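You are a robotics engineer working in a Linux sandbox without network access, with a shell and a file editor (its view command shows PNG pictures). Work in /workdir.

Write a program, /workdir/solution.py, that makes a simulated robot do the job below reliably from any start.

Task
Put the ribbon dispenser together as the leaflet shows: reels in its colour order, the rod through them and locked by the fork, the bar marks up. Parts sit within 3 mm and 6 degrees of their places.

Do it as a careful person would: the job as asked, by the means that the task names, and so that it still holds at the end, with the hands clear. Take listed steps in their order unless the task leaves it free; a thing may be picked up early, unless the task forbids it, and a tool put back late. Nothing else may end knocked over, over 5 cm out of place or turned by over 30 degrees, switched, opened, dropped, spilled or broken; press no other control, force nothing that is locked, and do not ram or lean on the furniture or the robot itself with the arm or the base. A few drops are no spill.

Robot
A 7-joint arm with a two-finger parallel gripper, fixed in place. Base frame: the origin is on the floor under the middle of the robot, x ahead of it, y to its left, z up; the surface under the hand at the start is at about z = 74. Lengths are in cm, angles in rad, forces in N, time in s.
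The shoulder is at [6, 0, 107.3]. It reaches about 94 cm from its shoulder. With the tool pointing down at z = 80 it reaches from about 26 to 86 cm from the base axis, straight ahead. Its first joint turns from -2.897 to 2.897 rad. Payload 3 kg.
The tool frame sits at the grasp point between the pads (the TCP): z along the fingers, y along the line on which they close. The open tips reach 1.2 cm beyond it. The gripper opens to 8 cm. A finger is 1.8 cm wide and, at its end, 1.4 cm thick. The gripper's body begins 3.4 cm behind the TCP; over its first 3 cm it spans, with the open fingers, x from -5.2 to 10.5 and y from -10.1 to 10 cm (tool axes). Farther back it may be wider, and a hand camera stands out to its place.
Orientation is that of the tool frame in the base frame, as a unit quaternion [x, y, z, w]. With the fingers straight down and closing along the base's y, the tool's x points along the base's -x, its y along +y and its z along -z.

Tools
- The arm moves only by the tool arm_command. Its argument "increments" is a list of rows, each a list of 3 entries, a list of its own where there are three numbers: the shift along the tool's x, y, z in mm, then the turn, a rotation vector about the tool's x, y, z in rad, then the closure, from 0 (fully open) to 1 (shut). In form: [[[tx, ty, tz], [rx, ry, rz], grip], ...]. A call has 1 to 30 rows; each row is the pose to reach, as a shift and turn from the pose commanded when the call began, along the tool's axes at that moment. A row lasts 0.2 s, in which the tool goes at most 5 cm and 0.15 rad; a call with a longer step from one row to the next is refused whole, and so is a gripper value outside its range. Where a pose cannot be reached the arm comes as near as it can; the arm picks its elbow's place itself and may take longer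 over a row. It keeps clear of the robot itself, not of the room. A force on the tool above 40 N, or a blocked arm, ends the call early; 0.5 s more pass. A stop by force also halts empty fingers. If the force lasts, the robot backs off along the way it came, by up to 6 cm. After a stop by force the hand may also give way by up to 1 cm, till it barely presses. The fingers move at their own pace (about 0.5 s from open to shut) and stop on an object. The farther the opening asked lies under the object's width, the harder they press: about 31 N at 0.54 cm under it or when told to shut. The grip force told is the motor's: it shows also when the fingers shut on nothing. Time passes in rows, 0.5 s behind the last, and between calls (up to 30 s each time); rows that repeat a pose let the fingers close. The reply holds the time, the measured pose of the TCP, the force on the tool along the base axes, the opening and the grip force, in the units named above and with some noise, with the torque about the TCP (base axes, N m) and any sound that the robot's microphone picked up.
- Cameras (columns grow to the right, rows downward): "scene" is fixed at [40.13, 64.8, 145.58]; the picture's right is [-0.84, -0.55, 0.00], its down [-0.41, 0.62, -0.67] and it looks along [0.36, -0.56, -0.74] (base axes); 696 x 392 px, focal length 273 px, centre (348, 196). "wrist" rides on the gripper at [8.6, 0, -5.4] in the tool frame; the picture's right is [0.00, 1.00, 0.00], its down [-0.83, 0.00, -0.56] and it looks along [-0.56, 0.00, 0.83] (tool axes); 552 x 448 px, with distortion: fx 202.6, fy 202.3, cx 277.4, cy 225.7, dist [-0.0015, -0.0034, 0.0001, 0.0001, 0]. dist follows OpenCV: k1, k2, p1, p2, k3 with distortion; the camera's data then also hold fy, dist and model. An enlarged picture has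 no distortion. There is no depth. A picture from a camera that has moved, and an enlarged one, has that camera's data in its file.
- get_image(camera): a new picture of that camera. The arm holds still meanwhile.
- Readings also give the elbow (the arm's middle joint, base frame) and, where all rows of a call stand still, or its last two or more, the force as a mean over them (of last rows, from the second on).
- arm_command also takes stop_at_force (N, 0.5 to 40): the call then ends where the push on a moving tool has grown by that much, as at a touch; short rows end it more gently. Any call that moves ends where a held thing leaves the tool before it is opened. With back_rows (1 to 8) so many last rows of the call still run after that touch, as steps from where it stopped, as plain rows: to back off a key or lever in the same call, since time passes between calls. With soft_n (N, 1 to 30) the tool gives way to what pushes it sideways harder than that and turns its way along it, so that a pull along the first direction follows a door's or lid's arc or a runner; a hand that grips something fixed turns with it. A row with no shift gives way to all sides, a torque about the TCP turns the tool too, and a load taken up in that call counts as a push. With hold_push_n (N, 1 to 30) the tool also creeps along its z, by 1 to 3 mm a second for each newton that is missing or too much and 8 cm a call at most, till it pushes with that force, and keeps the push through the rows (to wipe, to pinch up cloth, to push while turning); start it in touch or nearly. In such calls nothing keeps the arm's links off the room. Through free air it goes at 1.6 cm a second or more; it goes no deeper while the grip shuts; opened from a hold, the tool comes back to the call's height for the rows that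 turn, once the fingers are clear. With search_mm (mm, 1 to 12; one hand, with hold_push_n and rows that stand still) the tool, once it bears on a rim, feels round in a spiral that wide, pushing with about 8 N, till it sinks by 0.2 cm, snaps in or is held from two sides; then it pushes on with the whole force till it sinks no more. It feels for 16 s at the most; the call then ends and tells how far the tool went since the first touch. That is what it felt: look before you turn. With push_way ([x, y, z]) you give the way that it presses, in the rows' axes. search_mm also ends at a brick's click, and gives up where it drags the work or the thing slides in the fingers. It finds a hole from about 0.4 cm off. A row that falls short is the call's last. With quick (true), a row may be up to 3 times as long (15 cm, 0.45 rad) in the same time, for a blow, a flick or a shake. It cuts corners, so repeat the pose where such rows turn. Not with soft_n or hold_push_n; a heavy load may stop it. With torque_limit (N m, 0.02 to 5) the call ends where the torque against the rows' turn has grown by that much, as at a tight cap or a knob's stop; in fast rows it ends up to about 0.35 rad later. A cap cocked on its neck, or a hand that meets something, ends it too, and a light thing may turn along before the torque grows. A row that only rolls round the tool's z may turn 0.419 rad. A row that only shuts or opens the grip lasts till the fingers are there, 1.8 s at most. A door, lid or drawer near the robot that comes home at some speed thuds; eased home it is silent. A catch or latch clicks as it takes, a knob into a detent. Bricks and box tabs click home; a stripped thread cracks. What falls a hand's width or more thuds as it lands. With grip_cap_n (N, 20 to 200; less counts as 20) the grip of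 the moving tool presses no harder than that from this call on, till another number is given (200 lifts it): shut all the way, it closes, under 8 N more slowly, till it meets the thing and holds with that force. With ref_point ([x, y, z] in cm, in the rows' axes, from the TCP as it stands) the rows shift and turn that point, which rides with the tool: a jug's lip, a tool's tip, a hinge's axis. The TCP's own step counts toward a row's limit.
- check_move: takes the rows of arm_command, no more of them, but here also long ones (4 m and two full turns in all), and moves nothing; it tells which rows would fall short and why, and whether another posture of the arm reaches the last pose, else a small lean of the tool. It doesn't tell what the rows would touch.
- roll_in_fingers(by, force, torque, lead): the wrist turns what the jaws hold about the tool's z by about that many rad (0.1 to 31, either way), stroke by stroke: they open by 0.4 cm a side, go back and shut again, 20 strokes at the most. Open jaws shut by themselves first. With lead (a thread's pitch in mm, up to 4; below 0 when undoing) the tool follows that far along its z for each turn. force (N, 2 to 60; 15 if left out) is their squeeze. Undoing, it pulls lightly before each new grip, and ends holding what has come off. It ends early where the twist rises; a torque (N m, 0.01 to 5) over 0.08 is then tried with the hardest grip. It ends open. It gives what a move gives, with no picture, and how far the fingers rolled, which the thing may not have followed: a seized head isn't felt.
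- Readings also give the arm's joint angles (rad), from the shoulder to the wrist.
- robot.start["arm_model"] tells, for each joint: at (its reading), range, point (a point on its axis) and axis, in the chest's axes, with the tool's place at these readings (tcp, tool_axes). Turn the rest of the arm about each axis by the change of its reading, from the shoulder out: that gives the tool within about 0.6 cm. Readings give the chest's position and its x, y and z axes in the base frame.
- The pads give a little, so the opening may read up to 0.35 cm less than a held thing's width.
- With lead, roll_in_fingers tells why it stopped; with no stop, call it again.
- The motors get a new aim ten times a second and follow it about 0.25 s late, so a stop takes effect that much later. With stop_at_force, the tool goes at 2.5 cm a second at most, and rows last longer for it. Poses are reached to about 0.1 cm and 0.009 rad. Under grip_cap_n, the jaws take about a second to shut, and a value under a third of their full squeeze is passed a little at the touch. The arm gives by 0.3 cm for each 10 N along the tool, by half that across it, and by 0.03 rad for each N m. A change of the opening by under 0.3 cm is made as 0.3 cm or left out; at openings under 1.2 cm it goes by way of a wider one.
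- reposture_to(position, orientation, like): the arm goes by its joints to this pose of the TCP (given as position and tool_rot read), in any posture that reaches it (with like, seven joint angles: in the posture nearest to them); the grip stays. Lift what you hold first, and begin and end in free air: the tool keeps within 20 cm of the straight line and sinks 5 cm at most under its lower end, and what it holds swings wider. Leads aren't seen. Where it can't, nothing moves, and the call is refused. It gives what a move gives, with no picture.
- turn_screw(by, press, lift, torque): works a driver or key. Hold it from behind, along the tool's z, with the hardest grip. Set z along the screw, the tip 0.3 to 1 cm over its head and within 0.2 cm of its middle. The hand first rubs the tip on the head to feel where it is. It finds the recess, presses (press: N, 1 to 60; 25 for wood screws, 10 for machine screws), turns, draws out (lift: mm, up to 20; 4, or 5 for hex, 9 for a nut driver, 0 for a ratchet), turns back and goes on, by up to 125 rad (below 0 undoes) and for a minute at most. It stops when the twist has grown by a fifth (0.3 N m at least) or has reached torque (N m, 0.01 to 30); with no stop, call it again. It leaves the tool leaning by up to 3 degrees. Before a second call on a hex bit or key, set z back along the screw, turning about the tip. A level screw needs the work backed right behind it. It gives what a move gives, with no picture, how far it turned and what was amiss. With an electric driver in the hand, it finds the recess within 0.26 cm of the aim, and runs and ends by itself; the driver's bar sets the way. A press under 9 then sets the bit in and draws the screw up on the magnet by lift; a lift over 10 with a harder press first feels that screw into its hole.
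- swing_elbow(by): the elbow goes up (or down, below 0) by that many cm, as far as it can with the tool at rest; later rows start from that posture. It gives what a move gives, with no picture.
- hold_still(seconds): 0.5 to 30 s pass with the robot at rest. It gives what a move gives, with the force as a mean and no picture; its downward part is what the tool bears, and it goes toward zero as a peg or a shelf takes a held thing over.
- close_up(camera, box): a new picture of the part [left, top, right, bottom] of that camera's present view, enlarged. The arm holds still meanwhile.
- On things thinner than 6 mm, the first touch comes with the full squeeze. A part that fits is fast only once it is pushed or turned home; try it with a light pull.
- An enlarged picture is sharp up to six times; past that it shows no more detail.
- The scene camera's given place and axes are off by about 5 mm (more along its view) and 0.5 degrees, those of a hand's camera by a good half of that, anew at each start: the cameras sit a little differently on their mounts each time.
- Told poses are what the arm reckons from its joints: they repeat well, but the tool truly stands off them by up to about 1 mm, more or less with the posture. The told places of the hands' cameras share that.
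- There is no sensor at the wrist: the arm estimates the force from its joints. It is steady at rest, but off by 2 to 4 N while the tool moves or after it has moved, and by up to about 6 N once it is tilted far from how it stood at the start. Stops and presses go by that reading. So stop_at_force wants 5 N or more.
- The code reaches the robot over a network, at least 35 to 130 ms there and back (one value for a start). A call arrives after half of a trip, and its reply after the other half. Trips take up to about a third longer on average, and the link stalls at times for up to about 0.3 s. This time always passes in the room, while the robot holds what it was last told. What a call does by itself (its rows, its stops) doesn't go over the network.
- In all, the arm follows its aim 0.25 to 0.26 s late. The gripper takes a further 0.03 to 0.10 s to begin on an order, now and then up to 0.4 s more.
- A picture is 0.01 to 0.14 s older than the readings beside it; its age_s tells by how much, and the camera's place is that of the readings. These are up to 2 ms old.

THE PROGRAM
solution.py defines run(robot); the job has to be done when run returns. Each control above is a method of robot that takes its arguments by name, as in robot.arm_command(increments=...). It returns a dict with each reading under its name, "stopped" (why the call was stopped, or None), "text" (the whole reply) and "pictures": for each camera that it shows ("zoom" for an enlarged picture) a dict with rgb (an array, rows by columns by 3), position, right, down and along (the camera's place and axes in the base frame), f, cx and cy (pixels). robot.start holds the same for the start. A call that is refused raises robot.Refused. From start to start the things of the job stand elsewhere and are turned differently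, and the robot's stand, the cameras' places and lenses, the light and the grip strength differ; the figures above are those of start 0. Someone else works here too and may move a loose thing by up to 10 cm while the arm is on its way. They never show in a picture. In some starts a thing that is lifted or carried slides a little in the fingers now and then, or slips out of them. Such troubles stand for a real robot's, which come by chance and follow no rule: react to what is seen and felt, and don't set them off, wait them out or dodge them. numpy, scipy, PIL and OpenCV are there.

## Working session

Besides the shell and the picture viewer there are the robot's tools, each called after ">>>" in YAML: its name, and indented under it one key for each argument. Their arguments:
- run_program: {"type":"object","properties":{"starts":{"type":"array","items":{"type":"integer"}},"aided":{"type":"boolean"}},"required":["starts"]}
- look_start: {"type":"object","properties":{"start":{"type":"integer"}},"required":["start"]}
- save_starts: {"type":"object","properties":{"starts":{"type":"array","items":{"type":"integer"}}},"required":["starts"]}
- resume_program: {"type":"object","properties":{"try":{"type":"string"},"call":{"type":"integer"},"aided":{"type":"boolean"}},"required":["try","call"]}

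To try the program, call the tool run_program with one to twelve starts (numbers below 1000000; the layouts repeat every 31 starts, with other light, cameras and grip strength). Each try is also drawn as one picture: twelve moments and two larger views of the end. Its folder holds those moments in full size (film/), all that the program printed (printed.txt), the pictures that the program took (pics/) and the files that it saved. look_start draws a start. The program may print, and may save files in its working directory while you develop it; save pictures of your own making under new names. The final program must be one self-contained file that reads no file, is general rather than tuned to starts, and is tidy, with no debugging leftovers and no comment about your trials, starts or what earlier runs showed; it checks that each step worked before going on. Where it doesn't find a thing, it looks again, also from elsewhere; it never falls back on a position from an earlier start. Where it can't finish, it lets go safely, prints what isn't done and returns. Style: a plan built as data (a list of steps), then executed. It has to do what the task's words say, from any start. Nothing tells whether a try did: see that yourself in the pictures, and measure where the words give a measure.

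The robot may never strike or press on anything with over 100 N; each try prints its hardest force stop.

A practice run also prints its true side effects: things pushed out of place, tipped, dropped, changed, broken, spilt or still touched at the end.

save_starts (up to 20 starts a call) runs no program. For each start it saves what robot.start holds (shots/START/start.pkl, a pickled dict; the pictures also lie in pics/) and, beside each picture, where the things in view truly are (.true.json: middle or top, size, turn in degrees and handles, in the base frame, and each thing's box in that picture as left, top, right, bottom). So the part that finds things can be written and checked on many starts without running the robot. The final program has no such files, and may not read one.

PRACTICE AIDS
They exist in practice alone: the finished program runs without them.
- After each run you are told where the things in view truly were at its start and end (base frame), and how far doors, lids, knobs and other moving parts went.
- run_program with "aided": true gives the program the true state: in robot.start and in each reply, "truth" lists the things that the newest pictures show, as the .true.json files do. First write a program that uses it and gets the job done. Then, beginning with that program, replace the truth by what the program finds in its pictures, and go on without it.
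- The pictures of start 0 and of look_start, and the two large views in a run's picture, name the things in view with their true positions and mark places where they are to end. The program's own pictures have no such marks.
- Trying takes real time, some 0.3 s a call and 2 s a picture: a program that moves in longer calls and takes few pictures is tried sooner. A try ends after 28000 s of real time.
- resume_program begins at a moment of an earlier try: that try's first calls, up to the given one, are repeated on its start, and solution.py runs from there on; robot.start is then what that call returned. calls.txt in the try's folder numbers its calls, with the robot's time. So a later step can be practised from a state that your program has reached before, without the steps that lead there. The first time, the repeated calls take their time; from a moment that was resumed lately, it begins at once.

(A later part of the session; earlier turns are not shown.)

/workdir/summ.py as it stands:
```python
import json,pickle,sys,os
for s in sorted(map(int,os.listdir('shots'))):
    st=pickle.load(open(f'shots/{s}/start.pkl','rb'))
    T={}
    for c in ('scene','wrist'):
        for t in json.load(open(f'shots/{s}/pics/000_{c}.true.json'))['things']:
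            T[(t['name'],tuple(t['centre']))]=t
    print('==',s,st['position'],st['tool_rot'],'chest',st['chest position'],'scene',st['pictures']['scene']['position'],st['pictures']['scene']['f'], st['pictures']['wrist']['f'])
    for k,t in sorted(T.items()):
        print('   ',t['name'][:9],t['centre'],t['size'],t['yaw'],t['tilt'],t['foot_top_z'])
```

View /workdir/start0/pics/000_scene.png

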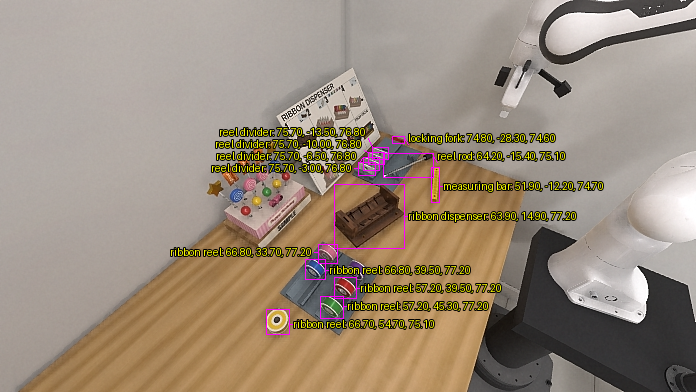

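View /workdir/start0/pics/000_wrist.png

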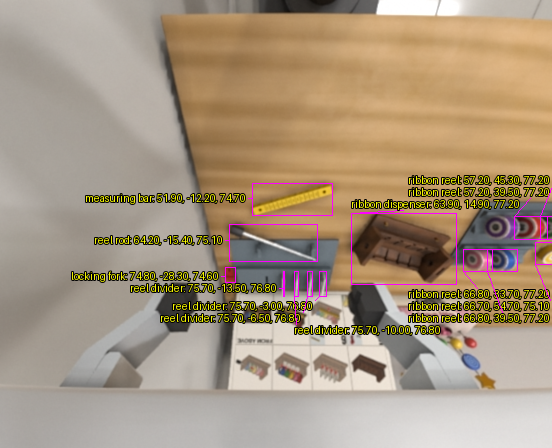

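```bash
cd /workdir && ls runs/* && ls runs/003*/pics runs/004*/pics runs/005*/pics runs/008*/pics | head -150; cat mont.py; cat solution.py
```

```text
runs/002_start0:
calls.txt
film
film.png
pics
printed.txt
solution.py

runs/003_start0:
calls.txt
film
film.png
pics
printed.txt
solution.py

runs/004_start0:
calls.txt
film
film.png
pics
printed.txt
solution.py

runs/005_start0:
calls.txt
film
film.png
pics
printed.txt
solution.py

runs/006_start0:
calls.txt
film
film.png
pics
printed.txt
solution.py

runs/007_start0:
calls.txt
film
film.png
pics
printed.txt
solution.py

runs/008_start0:
calls.txt
film
film.png
pics
printed.txt
solution.py

runs/009_start0:
calls.txt
film
film.png
pics
printed.txt
solution.py
runs/003_start0/pics:
000_scene.json
000_scene.png
000_wrist.json
000_wrist.png
002_wrist.json
002_wrist.png
003_zoom.json
003_zoom.png
005_wrist.json
005_wrist.png
006_zoom.json
006_zoom.png
007_zoom.json
007_zoom.png
008_zoom.json
008_zoom.png
009_zoom.json
009_zoom.png

runs/004_start0/pics:
000_scene.json
000_scene.png
000_wrist.json
000_wrist.png
002_wrist.json
002_wrist.png
003_zoom.json
003_zoom.png
004_zoom.json
004_zoom.png
005_zoom.json
005_zoom.png
008_wrist.json
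008_wrist.png
009_zoom.json
009_zoom.png
010_zoom.json
010_zoom.png
011_zoom.json
011_zoom.png
013_wrist.json
013_wrist.png
014_zoom.json
014_zoom.png
015_zoom.json
015_zoom.png
016_zoom.json
016_zoom.png
019_wrist.json
019_wrist.png
020_zoom.json
020_zoom.png
021_zoom.json
021_zoom.png
022_zoom.json
022_zoom.png
026_zoom.json
026_zoom.png
028_zoom.json
028_zoom.png
031_zoom.json
031_zoom.png
033_zoom.json
033_zoom.png

runs/005_start0/pics:
000_scene.json
000_scene.png
000_wrist.json
000_wrist.png
003_zoom.json
003_zoom.png
004_zoom.json
004_zoom.png
005_zoom.json
005_zoom.png
008_zoom.json
008_zoom.png
009_zoom.json
009_zoom.png
010_zoom.json
010_zoom.png
014_zoom.json
014_zoom.png
015_zoom.json
015_zoom.png
016_zoom.json
016_zoom.png
018_zoom.json
018_zoom.png
019_zoom.json
019_zoom.png
020_zoom.json
020_zoom.png
021_zoom.json
021_zoom.png
024_zoom.json
024_zoom.png
025_zoom.json
025_zoom.png
026_zoom.json
026_zoom.png
027_zoom.json
027_zoom.png
031_zoom.json
031_zoom.png
032_zoom.json
032_zoom.png
033_zoom.json
033_zoom.png
035_zoom.json
035_zoom.png
036_zoom.json
036_zoom.png
037_zoom.json
037_zoom.png
041_zoom.json
041_zoom.png
042_zoom.json
042_zoom.png
045_zoom.json
045_zoom.png
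046_zoom.json
046_zoom.png
047_zoom.json
047_zoom.png

runs/008_start0/pics:
000_scene.json
000_scene.png
000_wrist.json
000_wrist.png
009_zoom.json
009_zoom.png
076_zoom.json
076_zoom.png
111_zoom.json
111_zoom.png
117_zoom.json
117_zoom.png
118_zoom.json
118_zoom.png
126_zoom.json
126_zoom.png
138_zoom.json
138_zoom.png
140_zoom.json
140_zoom.png
141_zoom.json
import sys
from PIL import Image
# mont.py out cols scale files...
out,cols,sc=sys.argv[1],int(sys.argv[2]),float(sys.argv[3]); ims=[Image.open(f).convert('RGB') for f in sys.argv[4:]]
ims=[i.resize((int(i.width*sc),int(i.height*sc)),Image.LANCZOS) for i in ims]
w=max(i.width for i in ims);h=max(i.height for i in ims)
M=Image.new('RGB',(w*cols,h*((len(ims)+cols-1)//cols)))
for k,i in enumerate(ims): M.paste(i,((k%cols)*w,(k//cols)*h))
M.save(out)
import numpy as np
from scipy.spatial.transform import Rotation as Rot
def down(yaw_deg=0.0, tilt_deg=0.0):
    """tool down; yaw 0: camera towards robot. tilt>0 swings fingers along yaw direction"""
    return (Rot.from_euler('z',yaw_deg,degrees=True)*Rot.from_euler('y',-tilt_deg,degrees=True)*Rot.from_quat([0,1,0,0])).as_matrix()
class Arm:
    def __init__(s,robot):
        s.r=robot; s.last=robot.start; s.sync(); s.g=1-s.last['grip_width']/8
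        s.g=float(np.clip(s.g,0,1))
    def sync(s):
        s.p=np.array(s.last['position'],float); s.R=Rot.from_quat(s.last['tool_rot']).as_matrix()
    def go(s,p,R=None,g=None,step=4.0,rstep=0.13,hold=1,**kw):
        p=np.array(p,float); R=s.R if R is None else R
        if g is not None: s.g=g
        while True:
            d=s.R.T@(p-s.p); w=Rot.from_matrix(s.R.T@R).as_rotvec()
            n=max(1,int(np.ceil(max(np.linalg.norm(d)/step,np.linalg.norm(w)/rstep))))
            m=min(n,28)
            rows=[[list(d*10*(i+1)/n),list(w*(i+1)/n),s.g] for i in range(m)]
            if m==n: rows+=[rows[-1]]*hold
            s.last=s.r.arm_command(increments=rows,**kw)
            s.p=s.p+s.R@d*m/n; s.R=s.R@Rot.from_rotvec(w*m/n).as_matrix()
            if s.last['stopped']:
                print('stopped',s.last['stopped']); s.sync(); return s.last
            if m==n: return s.last
CAMP=np.array([8.6,0,-5.4])
def zoom_at(robot,arm,P,half,cam='wrist'):
    """enlarged picture round world point P, half = half width in cm"""
    if cam=='wrist':
        R=arm.R; c=arm.p+R@CAMP
        ax=np.array([R@[0,1,0],R@[-.8267,0,-.5626],R@[-.5626,0,.8267]]); f,cx,cy,W,H=202.6,277.4,225.7,552,448
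    else:
        s=robot.start['pictures']['scene']; c=np.array(s['position']); ax=np.array([s['right'],s['down'],s['along']]); f,cx,cy,W,H=s['f'],s['cx'],s['cy'],696,392
    q=ax@(np.array(P,float)-c); u=cx+f*q[0]/q[2]; v=cy+f*q[1]/q[2]; h=f*half/q[2]; k=h*H/W
    box=[int(max(0,u-h)),int(max(0,v-k)),int(min(W,u+h)),int(min(H,v+k))]
    return robot.close_up(camera=cam,box=box)
def view(arm,P,dist,yaw,tilt,aim=20):
    """put the camera so that P lies aim degrees from tool z, dist away"""
    R=down(yaw,tilt); d=R@[-np.sin(np.radians(aim)),0,np.cos(np.radians(aim))]
    return arm.go(np.array(P)-d*dist-R@CAMP,R,hold=2)
def run(robot):
    a=Arm(robot)
    def rep(t):
        l=a.last; print(t,l['time_s'],l['position'],l['tool_rot'],'F',l.get('mean force',l['ft_force']),l['joint angles'],l['stopped'])
    def rp(p,R,like=None):
        try:
            kw={} if like is None else {'like':like}
            a.last=robot.reposture_to(position=list(map(float,p)),orientation=list(Rot.from_matrix(R).as_quat()),**kw); a.p=np.array(p,float); a.R=R; rep('rp'); 
        except robot.Refused as e: print('refused',e)
    rp([60,0,92],down(0),[0,.3,0,2,0,.8,0]); print(a.last['text'])
    rp([60,0,92],down(170),[0,.3,0,2,0,.8,-2.97])
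    rp([60,0,92],down(-100),[0,.3,0,2,0,.8,1.75])
    rp([60,0,92],down(0),[.5,.3,-.5,2,0,.8,0])
    rp([40,40,88],down(0),[.8,.3,0,2,0,.8,.8])
    a.go(a.p,hold=2); rep('still')
    print(robot.check_move(increments=[[[0,0,0],[0,0,2.0],0],[[-600,0,0],[0,0,0],0]])['text'])
    # wall
    rp([55,-15,90],down(0),[-.3,.3,0,2,0,.8,-.3])
    a.go([55,-27,90],step=.4,stop_at_force=6); rep('wall')
    a.go([55,-15,90])
    for tilt in (30,45,-55,-65):
        rp([38,22,86],down(90,tilt)); a.go([38,22,80],hold=1); a.go([38,22,74.5],step=.2,stop_at_force=6); rep('table %d'%tilt); a.go([38,22,86])
    rp([38,22,86],down(90,0)); a.go([38,22,78],hold=1); a.go([38,22,74.5],step=.2,stop_at_force=6); rep('table 0'); a.go([38,22,86])
```

```bash
cd /workdir && python3 summ.py | head -330
```

```text
== 0 [40.88, -15.25, 107.98] [0.0, 1.0, 0.0, 0.0] chest [-0.01, 0.01, 107.3] scene [ 40.13  64.8  145.58] 272.7 202.6
    locking f [74.8, -28.3, 74.6] [1.3, 2.4, 5.2] -2.0 90 [74.0, 75.3]
    measuring [51.9, -12.2, 74.7] [17.0, 1.8, 1.4] -72.0 0 [74.0, 75.4]
    reel divi [75.7, -13.5, 76.8] [0.4, 6.7, 4.0] -90.0 0 [74.8, 78.8]
    reel divi [75.7, -10.0, 76.8] [0.4, 6.7, 4.0] -90.0 0 [74.8, 78.8]
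    reel divi [75.7, -6.5, 76.8] [0.4, 6.7, 4.0] -90.0 0 [74.8, 78.8]
    reel divi [75.7, -3.0, 76.8] [0.4, 6.7, 4.0] -90.0 0 [74.8, 78.8]
    reel rod [64.2, -15.4, 75.1] [23.4, 2.4, 2.4] -116.0 0 [73.8, 76.4]
    ribbon di [63.9, 14.9, 77.2] [20.4, 11.4, 6.4] -108.0 0 [74.0, 80.4]
    ribbon re [57.2, 39.5, 77.2] [2.2, 5.2, 5.2] -90.0 0 [74.6, 79.8]
    ribbon re [57.2, 45.3, 77.2] [2.2, 5.2, 5.2] -90.0 0 [74.6, 79.8]
    ribbon re [66.7, 54.7, 75.1] [2.2, 5.2, 5.2] -42.0 90 [74.0, 76.2]
    ribbon re [66.8, 33.7, 77.2] [2.2, 5.2, 5.2] -90.0 0 [74.6, 79.8]
    ribbon re [66.8, 39.5, 77.2] [2.2, 5.2, 5.2] -90.0 0 [74.6, 79.8]
== 1 [39.26, 28.51, 108.81] [0.0, 1.0, 0.0, 0.0] chest [-0.01, -0.0, 107.3] scene [ 40.15  64.8  129.58] 295.8 202.6
    locking f [74.6, -24.7, 75.2] [1.3, 2.4, 5.2] 92.0 90 [74.6, 75.9]
    measuring [56.3, -9.7, 74.7] [17.0, 1.8, 1.4] 153.0 0 [74.0, 75.4]
    purple ri [62.2, 33.7, 77.2] [2.2, 5.2, 5.2] -90.0 0 [74.6, 79.8]
    reel divi [80.4, -8.4, 76.8] [0.4, 6.7, 4.0] -89.0 0 [74.8, 78.8]
    reel divi [80.4, -4.9, 76.8] [0.4, 6.7, 4.0] -89.0 0 [74.8, 78.8]
    reel divi [80.5, -15.4, 76.8] [0.4, 6.7, 4.0] -89.0 0 [74.8, 78.8]
    reel divi [80.5, -11.9, 76.8] [0.4, 6.7, 4.0] -89.0 0 [74.8, 78.8]
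    reel rod [69.8, -16.4, 76.8] [23.4, 2.4, 2.4] -89.0 0 [75.6, 78.0]
    ribbon di [58.9, 15.9, 77.2] [20.4, 11.4, 6.4] -87.0 0 [74.0, 80.4]
    ribbon re [58.7, 54.5, 75.1] [2.2, 5.2, 5.2] -77.0 90 [74.0, 76.2]
    ribbon re [62.2, 39.5, 77.2] [2.2, 5.2, 5.2] -90.0 0 [74.6, 79.8]
    ribbon re [71.1, 53.5, 75.1] [2.2, 5.2, 5.2] -89.0 90 [74.0, 76.2]
    ribbon re [71.8, 33.7, 77.2] [2.2, 5.2, 5.2] -90.0 0 [74.6, 79.8]
    ribbon re [71.8, 39.5, 77.2] [2.2, 5.2, 5.2] -90.0 0 [74.6, 79.8]
== 2 [38.03, 37.09, 106.89] [0.0, 1.0, 0.0, 0.0] chest [0.02, -0.01, 107.28] scene [ 22.22  65.04 129.57] 210.2 202.6
    locking f [80.4, 21.5, 75.2] [1.3, 2.4, 5.2] -15.0 90 [74.6, 75.9]
    measuring [59.3, 21.5, 74.7] [17.0, 1.8, 1.4] -18.0 0 [74.0, 75.4]
    purple ri [34.3, 53.7, 77.2] [2.2, 5.2, 5.2] -45.0 0 [74.6, 79.8]
    reel divi [72.2, 39.7, 76.8] [0.4, 6.7, 4.0] -47.0 0 [74.8, 78.8]
    reel divi [74.6, 37.1, 76.8] [0.4, 6.7, 4.0] -47.0 0 [74.8, 78.8]
    reel divi [77.0, 34.6, 76.8] [0.4, 6.7, 4.0] -47.0 0 [74.8, 78.8]
    reel divi [79.4, 32.0, 76.8] [0.4, 6.7, 4.0] -47.0 0 [74.8, 78.8]
    reel rod [72.2, 24.1, 76.8] [23.4, 2.4, 2.4] -47.0 0 [75.6, 78.0]
    reel tray [33.6, 61.2, 74.8] [19.0, 19.0, 1.7] -45.0 0 [74.0, 75.7]
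    ribbon di [48.0, 46.5, 77.2] [20.4, 11.4, 6.4] 40.0 0 [74.0, 80.4]
    ribbon re [19.6, 67.6, 75.1] [2.2, 5.2, 5.2] -89.0 90 [74.0, 76.2]
    ribbon re [26.7, 74.2, 75.1] [2.2, 5.2, 5.2] 1.0 90 [74.0, 76.2]
    ribbon re [30.2, 57.8, 77.2] [2.2, 5.2, 5.2] -45.0 0 [74.6, 79.8]
    ribbon re [37.0, 64.6, 77.2] [2.2, 5.2, 5.2] -45.0 0 [74.6, 79.8]
    ribbon re [41.1, 60.5, 77.2] [2.2, 5.2, 5.2] -45.0 0 [74.6, 79.8]
== 3 [46.76, -8.29, 109.43] [-0.001, 1.0, 0.0, 0.0] chest [-0.0, 0.0, 107.3] scene [ 39.93  64.81 145.68] 253.4 202.6
    locking f [70.5, -12.6, 75.2] [1.3, 2.4, 5.2] 76.0 90 [74.6, 75.9]
    measuring [50.3, -10.2, 74.7] [17.0, 1.8, 1.4] -17.0 0 [74.0, 75.4]
    parts boa [72.3, -13.8, 75.6] [27.0, 17.0, 3.2] -92.0 0 [74.0, 77.2]
    reel divi [76.5, -13.9, 76.8] [0.4, 6.7, 4.0] -92.0 0 [74.8, 78.8]
    reel divi [76.6, -10.4, 76.8] [0.4, 6.7, 4.0] -92.0 0 [74.8, 78.8]
    reel divi [76.7, -6.9, 76.8] [0.4, 6.7, 4.0] -92.0 0 [74.8, 78.8]
    reel divi [76.8, -3.4, 76.8] [0.4, 6.7, 4.0] -92.0 0 [74.8, 78.8]
    reel rod [67.2, -28.2, 74.9] [23.4, 2.4, 2.4] 165.0 68 [72.9, 76.9]
    ribbon di [62.3, 14.5, 77.2] [20.4, 11.4, 6.4] 50.0 0 [74.0, 80.4]
    ribbon re [57.2, 39.5, 77.2] [2.2, 5.2, 5.2] -90.0 0 [74.6, 79.8]
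    ribbon re [66.8, 33.7, 77.2] [2.2, 5.2, 5.2] -90.0 0 [74.6, 79.8]
    ribbon re [66.8, 39.5, 77.2] [2.2, 5.2, 5.2] -90.0 0 [74.6, 79.8]
    ribbon re [66.8, 45.3, 77.2] [2.2, 5.2, 5.2] -90.0 0 [74.6, 79.8]
    ribbon re [68.7, 54.5, 75.1] [2.2, 5.2, 5.2] 96.0 90 [74.0, 76.2]
== 4 [36.41, 32.11, 103.0] [0.0, 1.0, 0.0, 0.0] chest [-0.0, 0.01, 107.32] scene [ 22.18  65.   129.53] 210.2 202.6
    locking f [72.3, 31.3, 75.2] [1.3, 2.4, 5.2] 121.0 90 [74.6, 75.9]
    measuring [55.9, 23.4, 74.7] [17.0, 1.8, 1.4] -29.0 0 [74.0, 75.4]
    purple ri [27.2, 60.7, 77.2] [2.2, 5.2, 5.2] -45.0 0 [74.6, 79.8]
    reel divi [66.4, 47.8, 76.8] [0.4, 6.7, 4.0] -47.0 0 [74.8, 78.8]
    reel divi [68.8, 45.2, 76.8] [0.4, 6.7, 4.0] -47.0 0 [74.8, 78.8]
    reel divi [71.2, 42.7, 76.8] [0.4, 6.7, 4.0] -47.0 0 [74.8, 78.8]
    reel divi [73.6, 40.1, 76.8] [0.4, 6.7, 4.0] -47.0 0 [74.8, 78.8]
    reel rod [66.2, 32.2, 76.8] [23.4, 2.4, 2.4] -47.0 0 [75.6, 78.0]
    ribbon di [35.4, 47.4, 77.2] [20.4, 11.4, 6.4] -151.0 0 [74.0, 80.4]
    ribbon re [14.9, 73.0, 75.4] [2.2, 5.2, 5.2] 135.0 97 [73.9, 77.0]
    ribbon re [19.7, 80.4, 75.1] [2.2, 5.2, 5.2] -148.0 90 [74.0, 76.2]
    ribbon re [23.1, 64.8, 77.2] [2.2, 5.2, 5.2] -45.0 0 [74.6, 79.8]
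    ribbon re [29.9, 71.6, 77.2] [2.2, 5.2, 5.2] -45.0 0 [74.6, 79.8]
    ribbon re [34.0, 67.5, 77.2] [2.2, 5.2, 5.2] -45.0 0 [74.6, 79.8]
== 5 [39.26, -0.04, 107.39] [0.001, 1.0, 0.0, 0.0] chest [-0.01, -0.0, 107.3] scene [ 39.95  49.88 145.51] 210.2 202.6
    locking f [78.0, 27.8, 75.2] [1.3, 2.4, 5.2] -54.0 90 [74.6, 75.9]
    measuring [59.5, 21.9, 74.7] [17.0, 1.8, 1.4] -7.0 0 [74.0, 75.4]
    reel divi [66.2, 47.8, 76.8] [0.4, 6.7, 4.0] -44.0 0 [74.8, 78.8]
    reel divi [68.7, 45.4, 76.8] [0.4, 6.7, 4.0] -44.0 0 [74.8, 78.8]
    reel divi [71.3, 42.9, 76.8] [0.4, 6.7, 4.0] -44.0 0 [74.8, 78.8]
    reel divi [73.8, 40.5, 76.8] [0.4, 6.7, 4.0] -44.0 0 [74.8, 78.8]
    reel rod [66.9, 32.3, 76.8] [23.4, 2.4, 2.4] -44.0 0 [75.6, 78.0]
    ribbon di [38.8, 47.9, 77.2] [20.4, 11.4, 6.4] -122.0 0 [74.0, 80.4]
    ribbon re [12.8, 74.5, 75.1] [2.2, 5.2, 5.2] -101.0 90 [74.0, 76.2]
    ribbon re [21.0, 82.9, 75.1] [2.2, 5.2, 5.2] -81.0 90 [74.0, 76.2]
    ribbon re [23.1, 64.8, 77.2] [2.2, 5.2, 5.2] -45.0 0 [74.6, 79.8]
    ribbon re [29.9, 71.6, 77.2] [2.2, 5.2, 5.2] -45.0 0 [74.6, 79.8]
    ribbon re [34.0, 67.5, 77.2] [2.2, 5.2, 5.2] -45.0 0 [74.6, 79.8]
== 6 [34.94, -18.55, 105.52] [0.0, 1.0, 0.0, 0.0] chest [0.01, 0.0, 107.29] scene [ 40.07  64.77 145.58] 321.1 202.6
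    locking f [70.3, -36.0, 75.2] [1.3, 2.4, 5.2] 111.0 90 [74.6, 75.9]
    measuring [52.4, -23.5, 74.7] [17.0, 1.8, 1.4] -169.0 0 [74.0, 75.4]
    reel divi [76.5, -24.2, 76.8] [0.4, 6.7, 4.0] -92.0 0 [74.8, 78.8]
    reel divi [76.6, -20.7, 76.8] [0.4, 6.7, 4.0] -92.0 0 [74.8, 78.8]
    reel divi [76.8, -17.2, 76.8] [0.4, 6.7, 4.0] -92.0 0 [74.8, 78.8]
    reel divi [76.9, -13.7, 76.8] [0.4, 6.7, 4.0] -92.0 0 [74.8, 78.8]
    reel rod [65.8, -24.5, 76.8] [23.4, 2.4, 2.4] -92.0 0 [75.6, 78.0]
    ribbon di [62.2, 5.0, 77.2] [20.4, 11.4, 6.4] 136.0 0 [74.0, 80.4]
    ribbon re [55.5, 33.5, 77.2] [2.2, 5.2, 5.2] -124.0 0 [74.6, 79.8]
    ribbon re [60.2, 23.4, 77.2] [2.2, 5.2, 5.2] -124.0 0 [74.6, 79.8]
    ribbon re [61.3, 43.8, 75.4] [2.2, 5.2, 5.2] 56.0 91 [74.0, 76.9]
    ribbon re [64.0, 28.8, 77.3] [2.2, 5.2, 5.2] 44.0 6 [74.6, 80.1]
    ribbon re [69.3, 38.4, 75.4] [2.2, 5.2, 5.2] 56.0 96 [73.9, 77.0]
== 7 [43.03, -10.25, 107.57] [0.0, 1.0, 0.0, 0.0] chest [0.0, 0.0, 107.3] scene [ 40.02  49.76 145.71] 243.2 202.6
    locking f [70.9, -42.5, 77.2] [1.3, 2.4, 5.2] 169.0 0 [74.6, 79.8]
    measuring [51.6, -38.1, 74.7] [17.0, 1.8, 1.4] -115.0 0 [74.0, 75.4]
    purple ri [57.2, 13.7, 77.2] [2.2, 5.2, 5.2] -90.0 0 [74.6, 79.8]
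    reel divi [75.7, -35.5, 76.8] [0.4, 6.7, 4.0] -92.0 0 [74.8, 78.8]
    reel divi [75.8, -32.0, 76.8] [0.4, 6.7, 4.0] -92.0 0 [74.8, 78.8]
    reel divi [75.9, -28.5, 76.8] [0.4, 6.7, 4.0] -92.0 0 [74.8, 78.8]
    reel divi [76.0, -25.0, 76.8] [0.4, 6.7, 4.0] -92.0 0 [74.8, 78.8]
    reel rod [60.7, -40.5, 75.8] [23.4, 2.4, 2.4] -56.0 9 [74.4, 77.2]
    ribbon di [60.7, -5.9, 77.2] [20.4, 11.4, 6.4] -62.0 0 [74.0, 80.4]
    ribbon re [57.2, 19.5, 77.2] [2.2, 5.2, 5.2] -90.0 0 [74.6, 79.8]
    ribbon re [62.7, 6.7, 76.6] [2.2, 5.2, 5.2] 7.0 75 [73.4, 79.8]
    ribbon re [66.0, 33.6, 75.1] [2.2, 5.2, 5.2] 14.0 90 [74.0, 76.2]
    ribbon re [66.8, 19.5, 77.2] [2.2, 5.2, 5.2] -90.0 0 [74.6, 79.8]
    ribbon re [66.8, 25.3, 77.2] [2.2, 5.2, 5.2] -90.0 0 [74.6, 79.8]
== 8 [50.13, -12.62, 102.93] [-0.001, 1.0, 0.0, 0.0] chest [0.01, -0.02, 107.31] scene [ 40.07  49.8  145.69] 317.3 202.6
    locking f [75.7, -28.0, 77.4] [1.3, 2.4, 5.2] -90.0 0 [74.8, 80.0]
    measuring [53.1, -21.7, 74.7] [17.0, 1.8, 1.4] 39.0 0 [74.0, 75.4]
    parts boa [71.5, -23.5, 75.6] [27.0, 17.0, 3.2] -90.0 0 [74.0, 77.2]
    reel divi [75.7, -23.5, 76.8] [0.4, 6.7, 4.0] -90.0 0 [74.8, 78.8]
    reel divi [75.7, -20.0, 76.8] [0.4, 6.7, 4.0] -90.0 0 [74.8, 78.8]
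    reel divi [75.7, -16.5, 76.8] [0.4, 6.7, 4.0] -90.0 0 [74.8, 78.8]
    reel divi [75.7, -13.0, 76.8] [0.4, 6.7, 4.0] -90.0 0 [74.8, 78.8]
    reel rod [63.0, -29.3, 75.1] [23.4, 2.4, 2.4] -100.0 0 [73.8, 76.4]
    ribbon di [55.6, 5.9, 77.2] [20.4, 11.4, 6.4] -19.0 0 [74.0, 80.4]
    ribbon re [55.2, 30.8, 77.2] [2.2, 5.2, 5.2] -106.0 0 [74.6, 79.8]
    ribbon re [62.3, 40.7, 75.4] [2.2, 5.2, 5.2] 74.0 96 [73.9, 77.0]
    ribbon re [62.7, 22.6, 77.2] [2.2, 5.2, 5.2] -106.0 0 [74.6, 79.8]
    ribbon re [64.4, 28.1, 77.2] [2.2, 5.2, 5.2] -106.0 0 [74.6, 79.8]
    ribbon re [66.0, 33.7, 77.2] [2.2, 5.2, 5.2] -106.0 0 [74.6, 79.8]
== 9 [24.68, 40.8, 105.75] [0.0, 1.0, 0.0, 0.0] chest [-0.01, 0.0, 107.31] scene [ 39.89  64.85 129.54] 239.8 202.6
    locking f [76.2, 26.5, 75.2] [1.3, 2.4, 5.2] -49.0 90 [74.6, 75.9]
    measuring [64.0, 15.0, 74.7] [17.0, 1.8, 1.4] 10.0 0 [74.0, 75.4]
    purple ri [30.8, 57.2, 77.2] [2.2, 5.2, 5.2] -45.0 0 [74.6, 79.8]
    reel divi [68.9, 42.1, 76.8] [0.4, 6.7, 4.0] -43.0 0 [74.8, 78.8]
    reel divi [71.4, 39.7, 76.8] [0.4, 6.7, 4.0] -43.0 0 [74.8, 78.8]
    reel divi [74.0, 37.3, 76.8] [0.4, 6.7, 4.0] -43.0 0 [74.8, 78.8]
    reel divi [76.5, 34.9, 76.8] [0.4, 6.7, 4.0] -43.0 0 [74.8, 78.8]
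    reel rod [69.7, 26.6, 76.8] [23.4, 2.4, 2.4] -43.0 0 [75.6, 78.0]
    reel tray [30.1, 64.7, 74.8] [19.0, 19.0, 1.7] -45.0 0 [74.0, 75.7]
    ribbon di [42.9, 49.4, 77.2] [20.4, 11.4, 6.4] 44.0 0 [74.0, 80.4]
    ribbon re [17.0, 68.5, 75.4] [2.2, 5.2, 5.2] 135.0 96 [73.9, 76.9]
    ribbon re [22.1, 75.5, 75.1] [2.2, 5.2, 5.2] 76.0 90 [74.0, 76.2]
    ribbon re [26.7, 61.3, 77.2] [2.2, 5.2, 5.2] -45.0 0 [74.6, 79.8]
    ribbon re [33.4, 68.1, 77.2] [2.2, 5.2, 5.2] -45.0 0 [74.6, 79.8]
    ribbon re [37.5, 64.0, 77.2] [2.2, 5.2, 5.2] -45.0 0 [74.6, 79.8]
== 10 [44.18, 27.49, 103.42] [0.0, 1.0, 0.0, 0.0] chest [-0.01, -0.0, 107.29] scene [ 39.98  64.88 145.5 ] 288.1 202.6
    locking f [75.8, 36.2, 77.4] [1.3, 2.4, 5.2] -38.0 0 [74.8, 80.0]
    measuring [55.5, 28.1, 74.7] [17.0, 1.8, 1.4] -54.0 0 [74.0, 75.4]
    parts boa [69.7, 35.7, 75.6] [27.0, 17.0, 3.2] -38.0 0 [74.0, 77.2]
    reel divi [64.1, 45.5, 76.8] [0.4, 6.7, 4.0] -38.0 0 [74.8, 78.8]
    reel divi [66.8, 43.3, 76.8] [0.4, 6.7, 4.0] -38.0 0 [74.8, 78.8]
    reel divi [69.6, 41.2, 76.8] [0.4, 6.7, 4.0] -38.0 0 [74.8, 78.8]
    reel divi [72.3, 39.0, 76.8] [0.4, 6.7, 4.0] -38.0 0 [74.8, 78.8]
    reel rod [66.3, 30.1, 76.8] [23.4, 2.4, 2.4] -38.0 0 [75.6, 78.0]
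    ribbon di [40.0, 45.4, 77.2] [20.4, 11.4, 6.4] 147.0 0 [74.0, 80.4]
    ribbon re [19.0, 68.9, 77.2] [2.2, 5.2, 5.2] -45.0 0 [74.6, 79.8]
    ribbon re [19.1, 82.0, 75.1] [2.2, 5.2, 5.2] -27.0 90 [74.0, 76.2]
    ribbon re [23.1, 64.8, 77.2] [2.2, 5.2, 5.2] -45.0 0 [74.6, 79.8]
    ribbon re [29.9, 71.6, 77.2] [2.2, 5.2, 5.2] -45.0 0 [74.6, 79.8]
    ribbon re [34.0, 67.5, 77.2] [2.2, 5.2, 5.2] -45.0 0 [74.6, 79.8]
== 11 [23.39, 35.57, 106.59] [0.0, 1.0, 0.0, 0.0] chest [0.01, 0.0, 107.31] scene [ 21.99  64.87 145.64] 278.7 202.6
    locking f [71.8, 34.0, 75.2] [1.3, 2.4, 5.2] 147.0 90 [74.6, 75.9]
    measuring [60.0, 19.5, 74.7] [17.0, 1.8, 1.4] -141.0 0 [74.0, 75.4]
    purple ri [22.7, 61.9, 77.2] [2.2, 5.2, 5.2] -72.0 0 [74.6, 79.8]
    reel divi [66.3, 47.9, 76.8] [0.4, 6.7, 4.0] -45.0 0 [74.8, 78.8]
    reel divi [68.7, 45.4, 76.8] [0.4, 6.7, 4.0] -45.0 0 [74.8, 78.8]
    reel divi [71.2, 42.9, 76.8] [0.4, 6.7, 4.0] -45.0 0 [74.8, 78.8]
    reel divi [73.7, 40.4, 76.8] [0.4, 6.7, 4.0] -45.0 0 [74.8, 78.8]
    reel rod [79.1, 25.8, 74.9] [23.4, 2.4, 2.4] -134.0 2 [73.2, 76.5]
    ribbon di [46.6, 49.5, 77.2] [20.4, 11.4, 6.4] 73.0 0 [74.0, 80.4]
    ribbon re [19.1, 73.0, 77.2] [2.2, 5.2, 5.2] -72.0 0 [74.6, 79.8]
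    ribbon re [20.9, 67.4, 77.2] [2.2, 5.2, 5.2] -72.0 0 [74.6, 79.8]
    ribbon re [28.3, 75.9, 77.2] [2.2, 5.2, 5.2] -72.0 0 [74.6, 79.8]
    ribbon re [30.0, 70.4, 77.2] [2.2, 5.2, 5.2] -72.0 0 [74.6, 79.8]
    ribbon re [31.8, 64.9, 77.2] [2.2, 5.2, 5.2] -72.0 0 [74.6, 79.8]
== 12 [54.75, 2.38, 107.85] [0.0, 1.0, 0.0, 0.0] chest [0.0, 0.02, 107.3] scene [ 22.19  64.81 129.61] 254.6 202.6
    locking f [75.5, -29.8, 77.4] [1.3, 2.4, 5.2] -85.0 0 [74.8, 80.0]
    measuring [53.7, -25.7, 74.7] [17.0, 1.8, 1.4] 93.0 0 [74.0, 75.4]
    purple ri [57.2, 23.7, 77.2] [2.2, 5.2, 5.2] -90.0 0 [74.6, 79.8]
    reel divi [74.2, -14.8, 76.8] [0.4, 6.7, 4.0] -85.0 0 [74.8, 78.8]
    reel divi [74.5, -18.3, 76.8] [0.4, 6.7, 4.0] -85.0 0 [74.8, 78.8]
    reel divi [74.8, -21.8, 76.8] [0.4, 6.7, 4.0] -85.0 0 [74.8, 78.8]
    reel divi [75.1, -25.3, 76.8] [0.4, 6.7, 4.0] -85.0 0 [74.8, 78.8]
    reel rod [64.5, -27.1, 76.8] [23.4, 2.4, 2.4] -85.0 0 [75.6, 78.0]
    reel tray [62.0, 29.5, 74.8] [19.0, 19.0, 1.7] -90.0 0 [74.0, 75.7]
    ribbon di [54.0, 5.3, 77.2] [20.4, 11.4, 6.4] -62.0 0 [74.0, 80.4]
    ribbon re [57.2, 29.5, 77.2] [2.2, 5.2, 5.2] -90.0 0 [74.6, 79.8]
    ribbon re [60.1, 43.4, 75.1] [2.2, 5.2, 5.2] -121.0 90 [74.0, 76.2]
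    ribbon re [65.7, 41.3, 75.4] [2.2, 5.2, 5.2] 90.0 90 [74.0, 76.8]
    ribbon re [66.8, 29.5, 77.2] [2.2, 5.2, 5.2] -90.0 0 [74.6, 79.8]
    ribbon re [69.4, 5.3, 75.1] [2.2, 5.2, 5.2] 48.0 90 [74.0, 76.2]
== 13 [52.88, 2.01, 101.53] [-0.001, 1.0, 0.0, 0.001] chest [-0.0, -0.01, 107.3] scene [ 21.97  49.73 129.75] 210.2 202.6
    locking f [70.5, -48.2, 74.8] [1.3, 2.4, 5.2] 86.0 92 [74.0, 75.6]
    measuring [50.8, -36.9, 74.7] [17.0, 1.8, 1.4] -88.0 0 [74.0, 75.4]
    purple ri [57.2, 13.7, 77.2] [2.2, 5.2, 5.2] -90.0 0 [74.6, 79.8]
    reel divi [76.0, -34.5, 76.8] [0.4, 6.7, 4.0] -94.0 0 [74.8, 78.8]
    reel divi [76.2, -31.0, 76.8] [0.4, 6.7, 4.0] -94.0 0 [74.8, 78.8]
    reel divi [76.4, -27.5, 76.8] [0.4, 6.7, 4.0] -94.0 0 [74.8, 78.8]
    reel divi [76.7, -24.0, 76.8] [0.4, 6.7, 4.0] -94.0 0 [74.8, 78.8]
    reel rod [65.2, -34.6, 76.8] [23.4, 2.4, 2.4] -94.0 0 [75.6, 78.0]
    reel tray [62.0, 19.5, 74.8] [19.0, 19.0, 1.7] -90.0 0 [74.0, 75.7]
    ribbon di [65.8, -6.4, 77.2] [20.4, 11.4, 6.4] -41.0 0 [74.0, 80.4]
    ribbon re [57.2, 19.5, 77.2] [2.2, 5.2, 5.2] -90.0 0 [74.6, 79.8]
    ribbon re [57.2, 33.3, 75.1] [2.2, 5.2, 5.2] 101.0 90 [74.0, 76.2]
    ribbon re [66.8, 13.7, 77.2] [2.2, 5.2, 5.2] -90.0 0 [74.6, 79.8]
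    ribbon re [66.8, 19.5, 77.2] [2.2, 5.2, 5.2] -90.0 0 [74.6, 79.8]
    ribbon re [66.8, 25.3, 77.2] [2.2, 5.2, 5.2] -90.0 0 [74.6, 79.8]
== 14 [40.1, 27.32, 99.69] [0.0, 1.0, 0.0, 0.0] chest [-0.0, 0.02, 107.3] scene [ 22.08  64.93 145.63] 259.3 202.6
    locking f [75.5, 31.2, 76.2] [1.3, 2.4, 5.2] -138.0 61 [74.3, 78.0]
    measuring [57.9, 22.1, 74.7] [17.0, 1.8, 1.4] -26.0 0 [74.0, 75.4]
    parts boa [71.2, 36.3, 75.6] [27.0, 17.0, 3.2] -50.0 0 [74.0, 77.2]
    purple ri [27.2, 60.7, 77.2] [2.2, 5.2, 5.2] -45.0 0 [74.6, 79.8]
    reel divi [67.7, 47.0, 76.8] [0.4, 6.7, 4.0] -50.0 0 [74.8, 78.8]
    reel divi [69.9, 44.3, 76.8] [0.4, 6.7, 4.0] -50.0 0 [74.8, 78.8]
    reel divi [72.2, 41.6, 76.8] [0.4, 6.7, 4.0] -50.0 0 [74.8, 78.8]
    reel divi [74.4, 39.0, 76.8] [0.4, 6.7, 4.0] -50.0 0 [74.8, 78.8]
    reel rod [66.7, 31.5, 76.8] [23.4, 2.4, 2.4] -50.0 0 [75.6, 78.0]
    ribbon di [44.0, 50.8, 77.2] [20.4, 11.4, 6.4] -172.0 0 [74.0, 80.4]
    ribbon re [17.7, 79.9, 75.1] [2.2, 5.2, 5.2] 18.0 90 [74.0, 76.2]
    ribbon re [23.1, 64.8, 77.2] [2.2, 5.2, 5.2] -45.0 0 [74.6, 79.8]
    ribbon re [25.8, 75.7, 77.2] [2.2, 5.2, 5.2] -45.0 0 [74.6, 79.8]
    ribbon re [29.9, 71.6, 77.2] [2.2, 5.2, 5.2] -45.0 0 [74.6, 79.8]
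    ribbon re [34.0, 67.5, 77.2] [2.2, 5.2, 5.2] -45.0 0 [74.6, 79.8]
== 15 [52.89, -3.67, 109.16] [-0.001, 1.0, -0.001, 0.0] chest [0.02, 0.01, 107.27] scene [ 40.29  64.44 129.38] 262.1 202.6
    locking f [68.7, -27.6, 75.2] [1.3, 2.4, 5.2] 178.0 90 [74.6, 75.9]
    measuring [50.5, -6.4, 74.7] [17.0, 1.8, 1.4] -111.0 0 [74.0, 75.4]
    parts boa [71.5, -15.3, 75.6] [27.0, 17.0, 3.2] -92.0 0 [74.0, 77.2]
    reel divi [75.7, -15.4, 76.8] [0.4, 6.7, 4.0] -92.0 0 [74.8, 78.8]
    reel divi [75.8, -11.9, 76.8] [0.4, 6.7, 4.0] -92.0 0 [74.8, 78.8]
    reel divi [75.8, -8.4, 76.8] [0.4, 6.7, 4.0] -92.0 0 [74.8, 78.8]
    reel divi [75.9, -4.9, 76.8] [0.4, 6.7, 4.0] -92.0 0 [74.8, 78.8]
    reel rod [64.9, -15.9, 76.8] [23.4, 2.4, 2.4] -92.0 0 [75.6, 78.0]
    ribbon di [61.1, 15.6, 77.2] [20.4, 11.4, 6.4] 142.0 0 [74.0, 80.4]
    ribbon re [57.2, 39.5, 77.2] [2.2, 5.2, 5.2] -90.0 0 [74.6, 79.8]
    ribbon re [57.2, 45.3, 77.2] [2.2, 5.2, 5.2] -90.0 0 [74.6, 79.8]
    ribbon re [66.8, 33.7, 77.2] [2.2, 5.2, 5.2] -90.0 0 [74.6, 79.8]
    ribbon re [66.8, 39.5, 77.2] [2.2, 5.2, 5.2] -90.0 0 [74.6, 79.8]
    ribbon re [67.8, 53.7, 75.1] [2.2, 5.2, 5.2] -106.0 90 [74.0, 76.2]
== 16 [31.37, -26.54, 107.93] [0.0, 1.0, -0.002, 0.001] chest [0.01, 0.01, 107.29] scene [ 39.9   64.77 129.72] 211.3 202.6
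    locking f [69.1, -22.9, 75.2] [1.3, 2.4, 5.2] -87.0 90 [74.6, 75.9]
    measuring [51.1, -16.4, 74.7] [17.0, 1.8, 1.4] -22.0 0 [74.0, 75.4]
    reel divi [75.4, -18.8, 76.8] [0.4, 6.7, 4.0] -92.0 0 [74.8, 78.8]
    reel divi [75.5, -15.3, 76.8] [0.4, 6.7, 4.0] -92.0 0 [74.8, 78.8]
    reel divi [75.6, -11.8, 76.8] [0.4, 6.7, 4.0] -92.0 0 [74.8, 78.8]
    reel divi [75.7, -8.3, 76.8] [0.4, 6.7, 4.0] -92.0 0 [74.8, 78.8]
    reel rod [64.6, -19.3, 76.8] [23.4, 2.4, 2.4] -92.0 0 [75.6, 78.0]
    ribbon di [58.1, 8.4, 77.2] [20.4, 11.4, 6.4] 129.0 0 [74.0, 80.4]
    ribbon re [57.2, 34.5, 77.2] [2.2, 5.2, 5.2] -90.0 0 [74.6, 79.8]
    ribbon re [60.7, 48.5, 75.1] [2.2, 5.2, 5.2] -177.0 90 [74.0, 76.2]
    ribbon re [66.8, 28.7, 77.2] [2.2, 5.2, 5.2] -90.0 0 [74.6, 79.8]
    ribbon re [66.8, 34.5, 77.2] [2.2, 5.2, 5.2] -90.0 0 [74.6, 79.8]
    ribbon re [66.8, 40.3, 77.2] [2.2, 5.2, 5.2] -90.0 0 [74.6, 79.8]
== 17 [41.03, -0.68, 106.03] [0.0, 1.0, 0.0, 0.0] chest [-0.02, 0.0, 107.3] scene [  5.21  49.94 129.56] 222.8 202.6
    locking f [77.4, 35.0, 77.4] [1.3, 2.4, 5.2] -47.0 0 [74.8, 80.0]
    measuring [54.7, 24.7, 74.7] [17.0, 1.8, 1.4] -114.0 0 [74.0, 75.4]
    reel divi [67.3, 46.0, 76.8] [0.4, 6.7, 4.0] -47.0 0 [74.8, 78.8]
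    reel divi [69.6, 43.5, 76.8] [0.4, 6.7, 4.0] -47.0 0 [74.8, 78.8]
    reel divi [72.0, 40.9, 76.8] [0.4, 6.7, 4.0] -47.0 0 [74.8, 78.8]
    reel divi [74.4, 38.3, 76.8] [0.4, 6.7, 4.0] -47.0 0 [74.8, 78.8]
    reel rod [67.0, 30.5, 76.8] [23.4, 2.4, 2.4] -47.0 0 [75.6, 78.0]
    ribbon di [39.4, 44.2, 77.2] [20.4, 11.4, 6.4] 18.0 0 [74.0, 80.4]
    ribbon re [15.8, 69.5, 77.2] [2.2, 5.2, 5.2] -49.0 0 [74.6, 79.8]
    ribbon re [17.9, 79.3, 75.4] [2.2, 5.2, 5.2] 131.0 83 [73.9, 76.9]
    ribbon re [19.6, 65.2, 77.2] [2.2, 5.2, 5.2] -49.0 0 [74.6, 79.8]
    ribbon re [26.8, 71.5, 77.2] [2.2, 5.2, 5.2] -49.0 0 [74.6, 79.8]
    ribbon re [39.8, 66.9, 75.1] [2.2, 5.2, 5.2] 63.0 90 [74.0, 76.2]
== 18 [10.2, 46.93, 107.7] [0.0, 1.0, 0.001, 0.0] chest [0.0, -0.01, 107.29] scene [ 39.95  64.95 145.49] 210.2 202.6
    locking f [80.8, 23.3, 75.2] [1.3, 2.4, 5.2] 73.0 90 [74.6, 75.9]
    measuring [65.5, 14.7, 74.7] [17.0, 1.8, 1.4] 69.0 0 [74.0, 75.4]
    purple ri [34.3, 53.7, 77.2] [2.2, 5.2, 5.2] -45.0 0 [74.6, 79.8]
    reel divi [73.3, 40.8, 76.8] [0.4, 6.7, 4.0] -45.0 0 [74.8, 78.8]
    reel divi [75.8, 38.3, 76.8] [0.4, 6.7, 4.0] -45.0 0 [74.8, 78.8]
    reel divi [78.3, 35.8, 76.8] [0.4, 6.7, 4.0] -45.0 0 [74.8, 78.8]
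    reel divi [80.8, 33.4, 76.8] [0.4, 6.7, 4.0] -45.0 0 [74.8, 78.8]
    reel rod [73.7, 25.3, 76.8] [23.4, 2.4, 2.4] -45.0 0 [75.6, 78.0]
    reel tray [33.6, 61.2, 74.8] [19.0, 19.0, 1.7] -45.0 0 [74.0, 75.7]
    ribbon di [49.0, 39.6, 77.2] [20.4, 11.4, 6.4] -126.0 0 [74.0, 80.4]
    ribbon re [17.5, 65.5, 75.1] [2.2, 5.2, 5.2] -160.0 90 [74.0, 76.2]
    ribbon re [26.1, 75.1, 75.1] [2.2, 5.2, 5.2] 89.0 90 [74.0, 76.2]
    ribbon re [30.2, 57.8, 77.2] [2.2, 5.2, 5.2] -45.0 0 [74.6, 79.8]
    ribbon re [37.0, 64.6, 77.2] [2.2, 5.2, 5.2] -45.0 0 [74.6, 79.8]
    ribbon re [41.1, 60.5, 77.2] [2.2, 5.2, 5.2] -45.0 0 [74.6, 79.8]
== 19 [28.05, -26.75, 110.0] [0.001, 1.0, 0.0, 0.0] chest [0.0, 0.01, 107.3] scene [ 22.18  64.78 129.64] 277.3 202.6
    locking f [72.2, -22.2, 76.6] [1.3, 2.4, 5.2] -41.0 90 [76.0, 77.3]
    measuring [52.4, -21.8, 74.7] [17.0, 1.8, 1.4] 53.0 0 [74.0, 75.4]
    reel divi [75.9, -20.4, 76.8] [0.4, 6.7, 4.0] -95.0 0 [74.8, 78.8]
    reel divi [76.2, -16.9, 76.8] [0.4, 6.7, 4.0] -95.0 0 [74.8, 78.8]
    reel divi [76.5, -13.4, 76.8] [0.4, 6.7, 4.0] -95.0 0 [74.8, 78.8]
    reel divi [76.8, -9.9, 76.8] [0.4, 6.7, 4.0] -95.0 0 [74.8, 78.8]
    reel rod [58.9, -24.9, 75.8] [23.4, 2.4, 2.4] -48.0 9 [74.4, 77.2]
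    ribbon di [61.8, 8.2, 77.2] [20.4, 11.4, 6.4] -138.0 0 [74.0, 80.4]
    ribbon re [52.0, 48.6, 75.1] [2.2, 5.2, 5.2] -95.0 90 [74.0, 76.2]
    ribbon re [57.2, 34.5, 77.2] [2.2, 5.2, 5.2] -90.0 0 [74.6, 79.8]
    ribbon re [66.8, 28.7, 77.2] [2.2, 5.2, 5.2] -90.0 0 [74.6, 79.8]
    ribbon re [66.8, 34.5, 77.2] [2.2, 5.2, 5.2] -90.0 0 [74.6, 79.8]
    ribbon re [68.4, 49.2, 75.1] [2.2, 5.2, 5.2] 135.0 90 [74.0, 76.2]
```

```bash
cd /workdir && python3 mont.py /tmp/a.png 4 0.7 runs/004_start0/pics/{002_wrist,003_zoom,008_wrist,009_zoom,013_wrist,014_zoom,019_wrist,020_zoom,026_zoom,028_zoom,031_zoom,033_zoom}.png && python3 mont.py /tmp/b.png 5 0.56 runs/005_start0/pics/{003,004,005,008,009,010,014,015,016,018,019,020,021,024,025,026,027,031,032,033,035,036,037,041,042}_zoom.png
```

```text
(no output)
```

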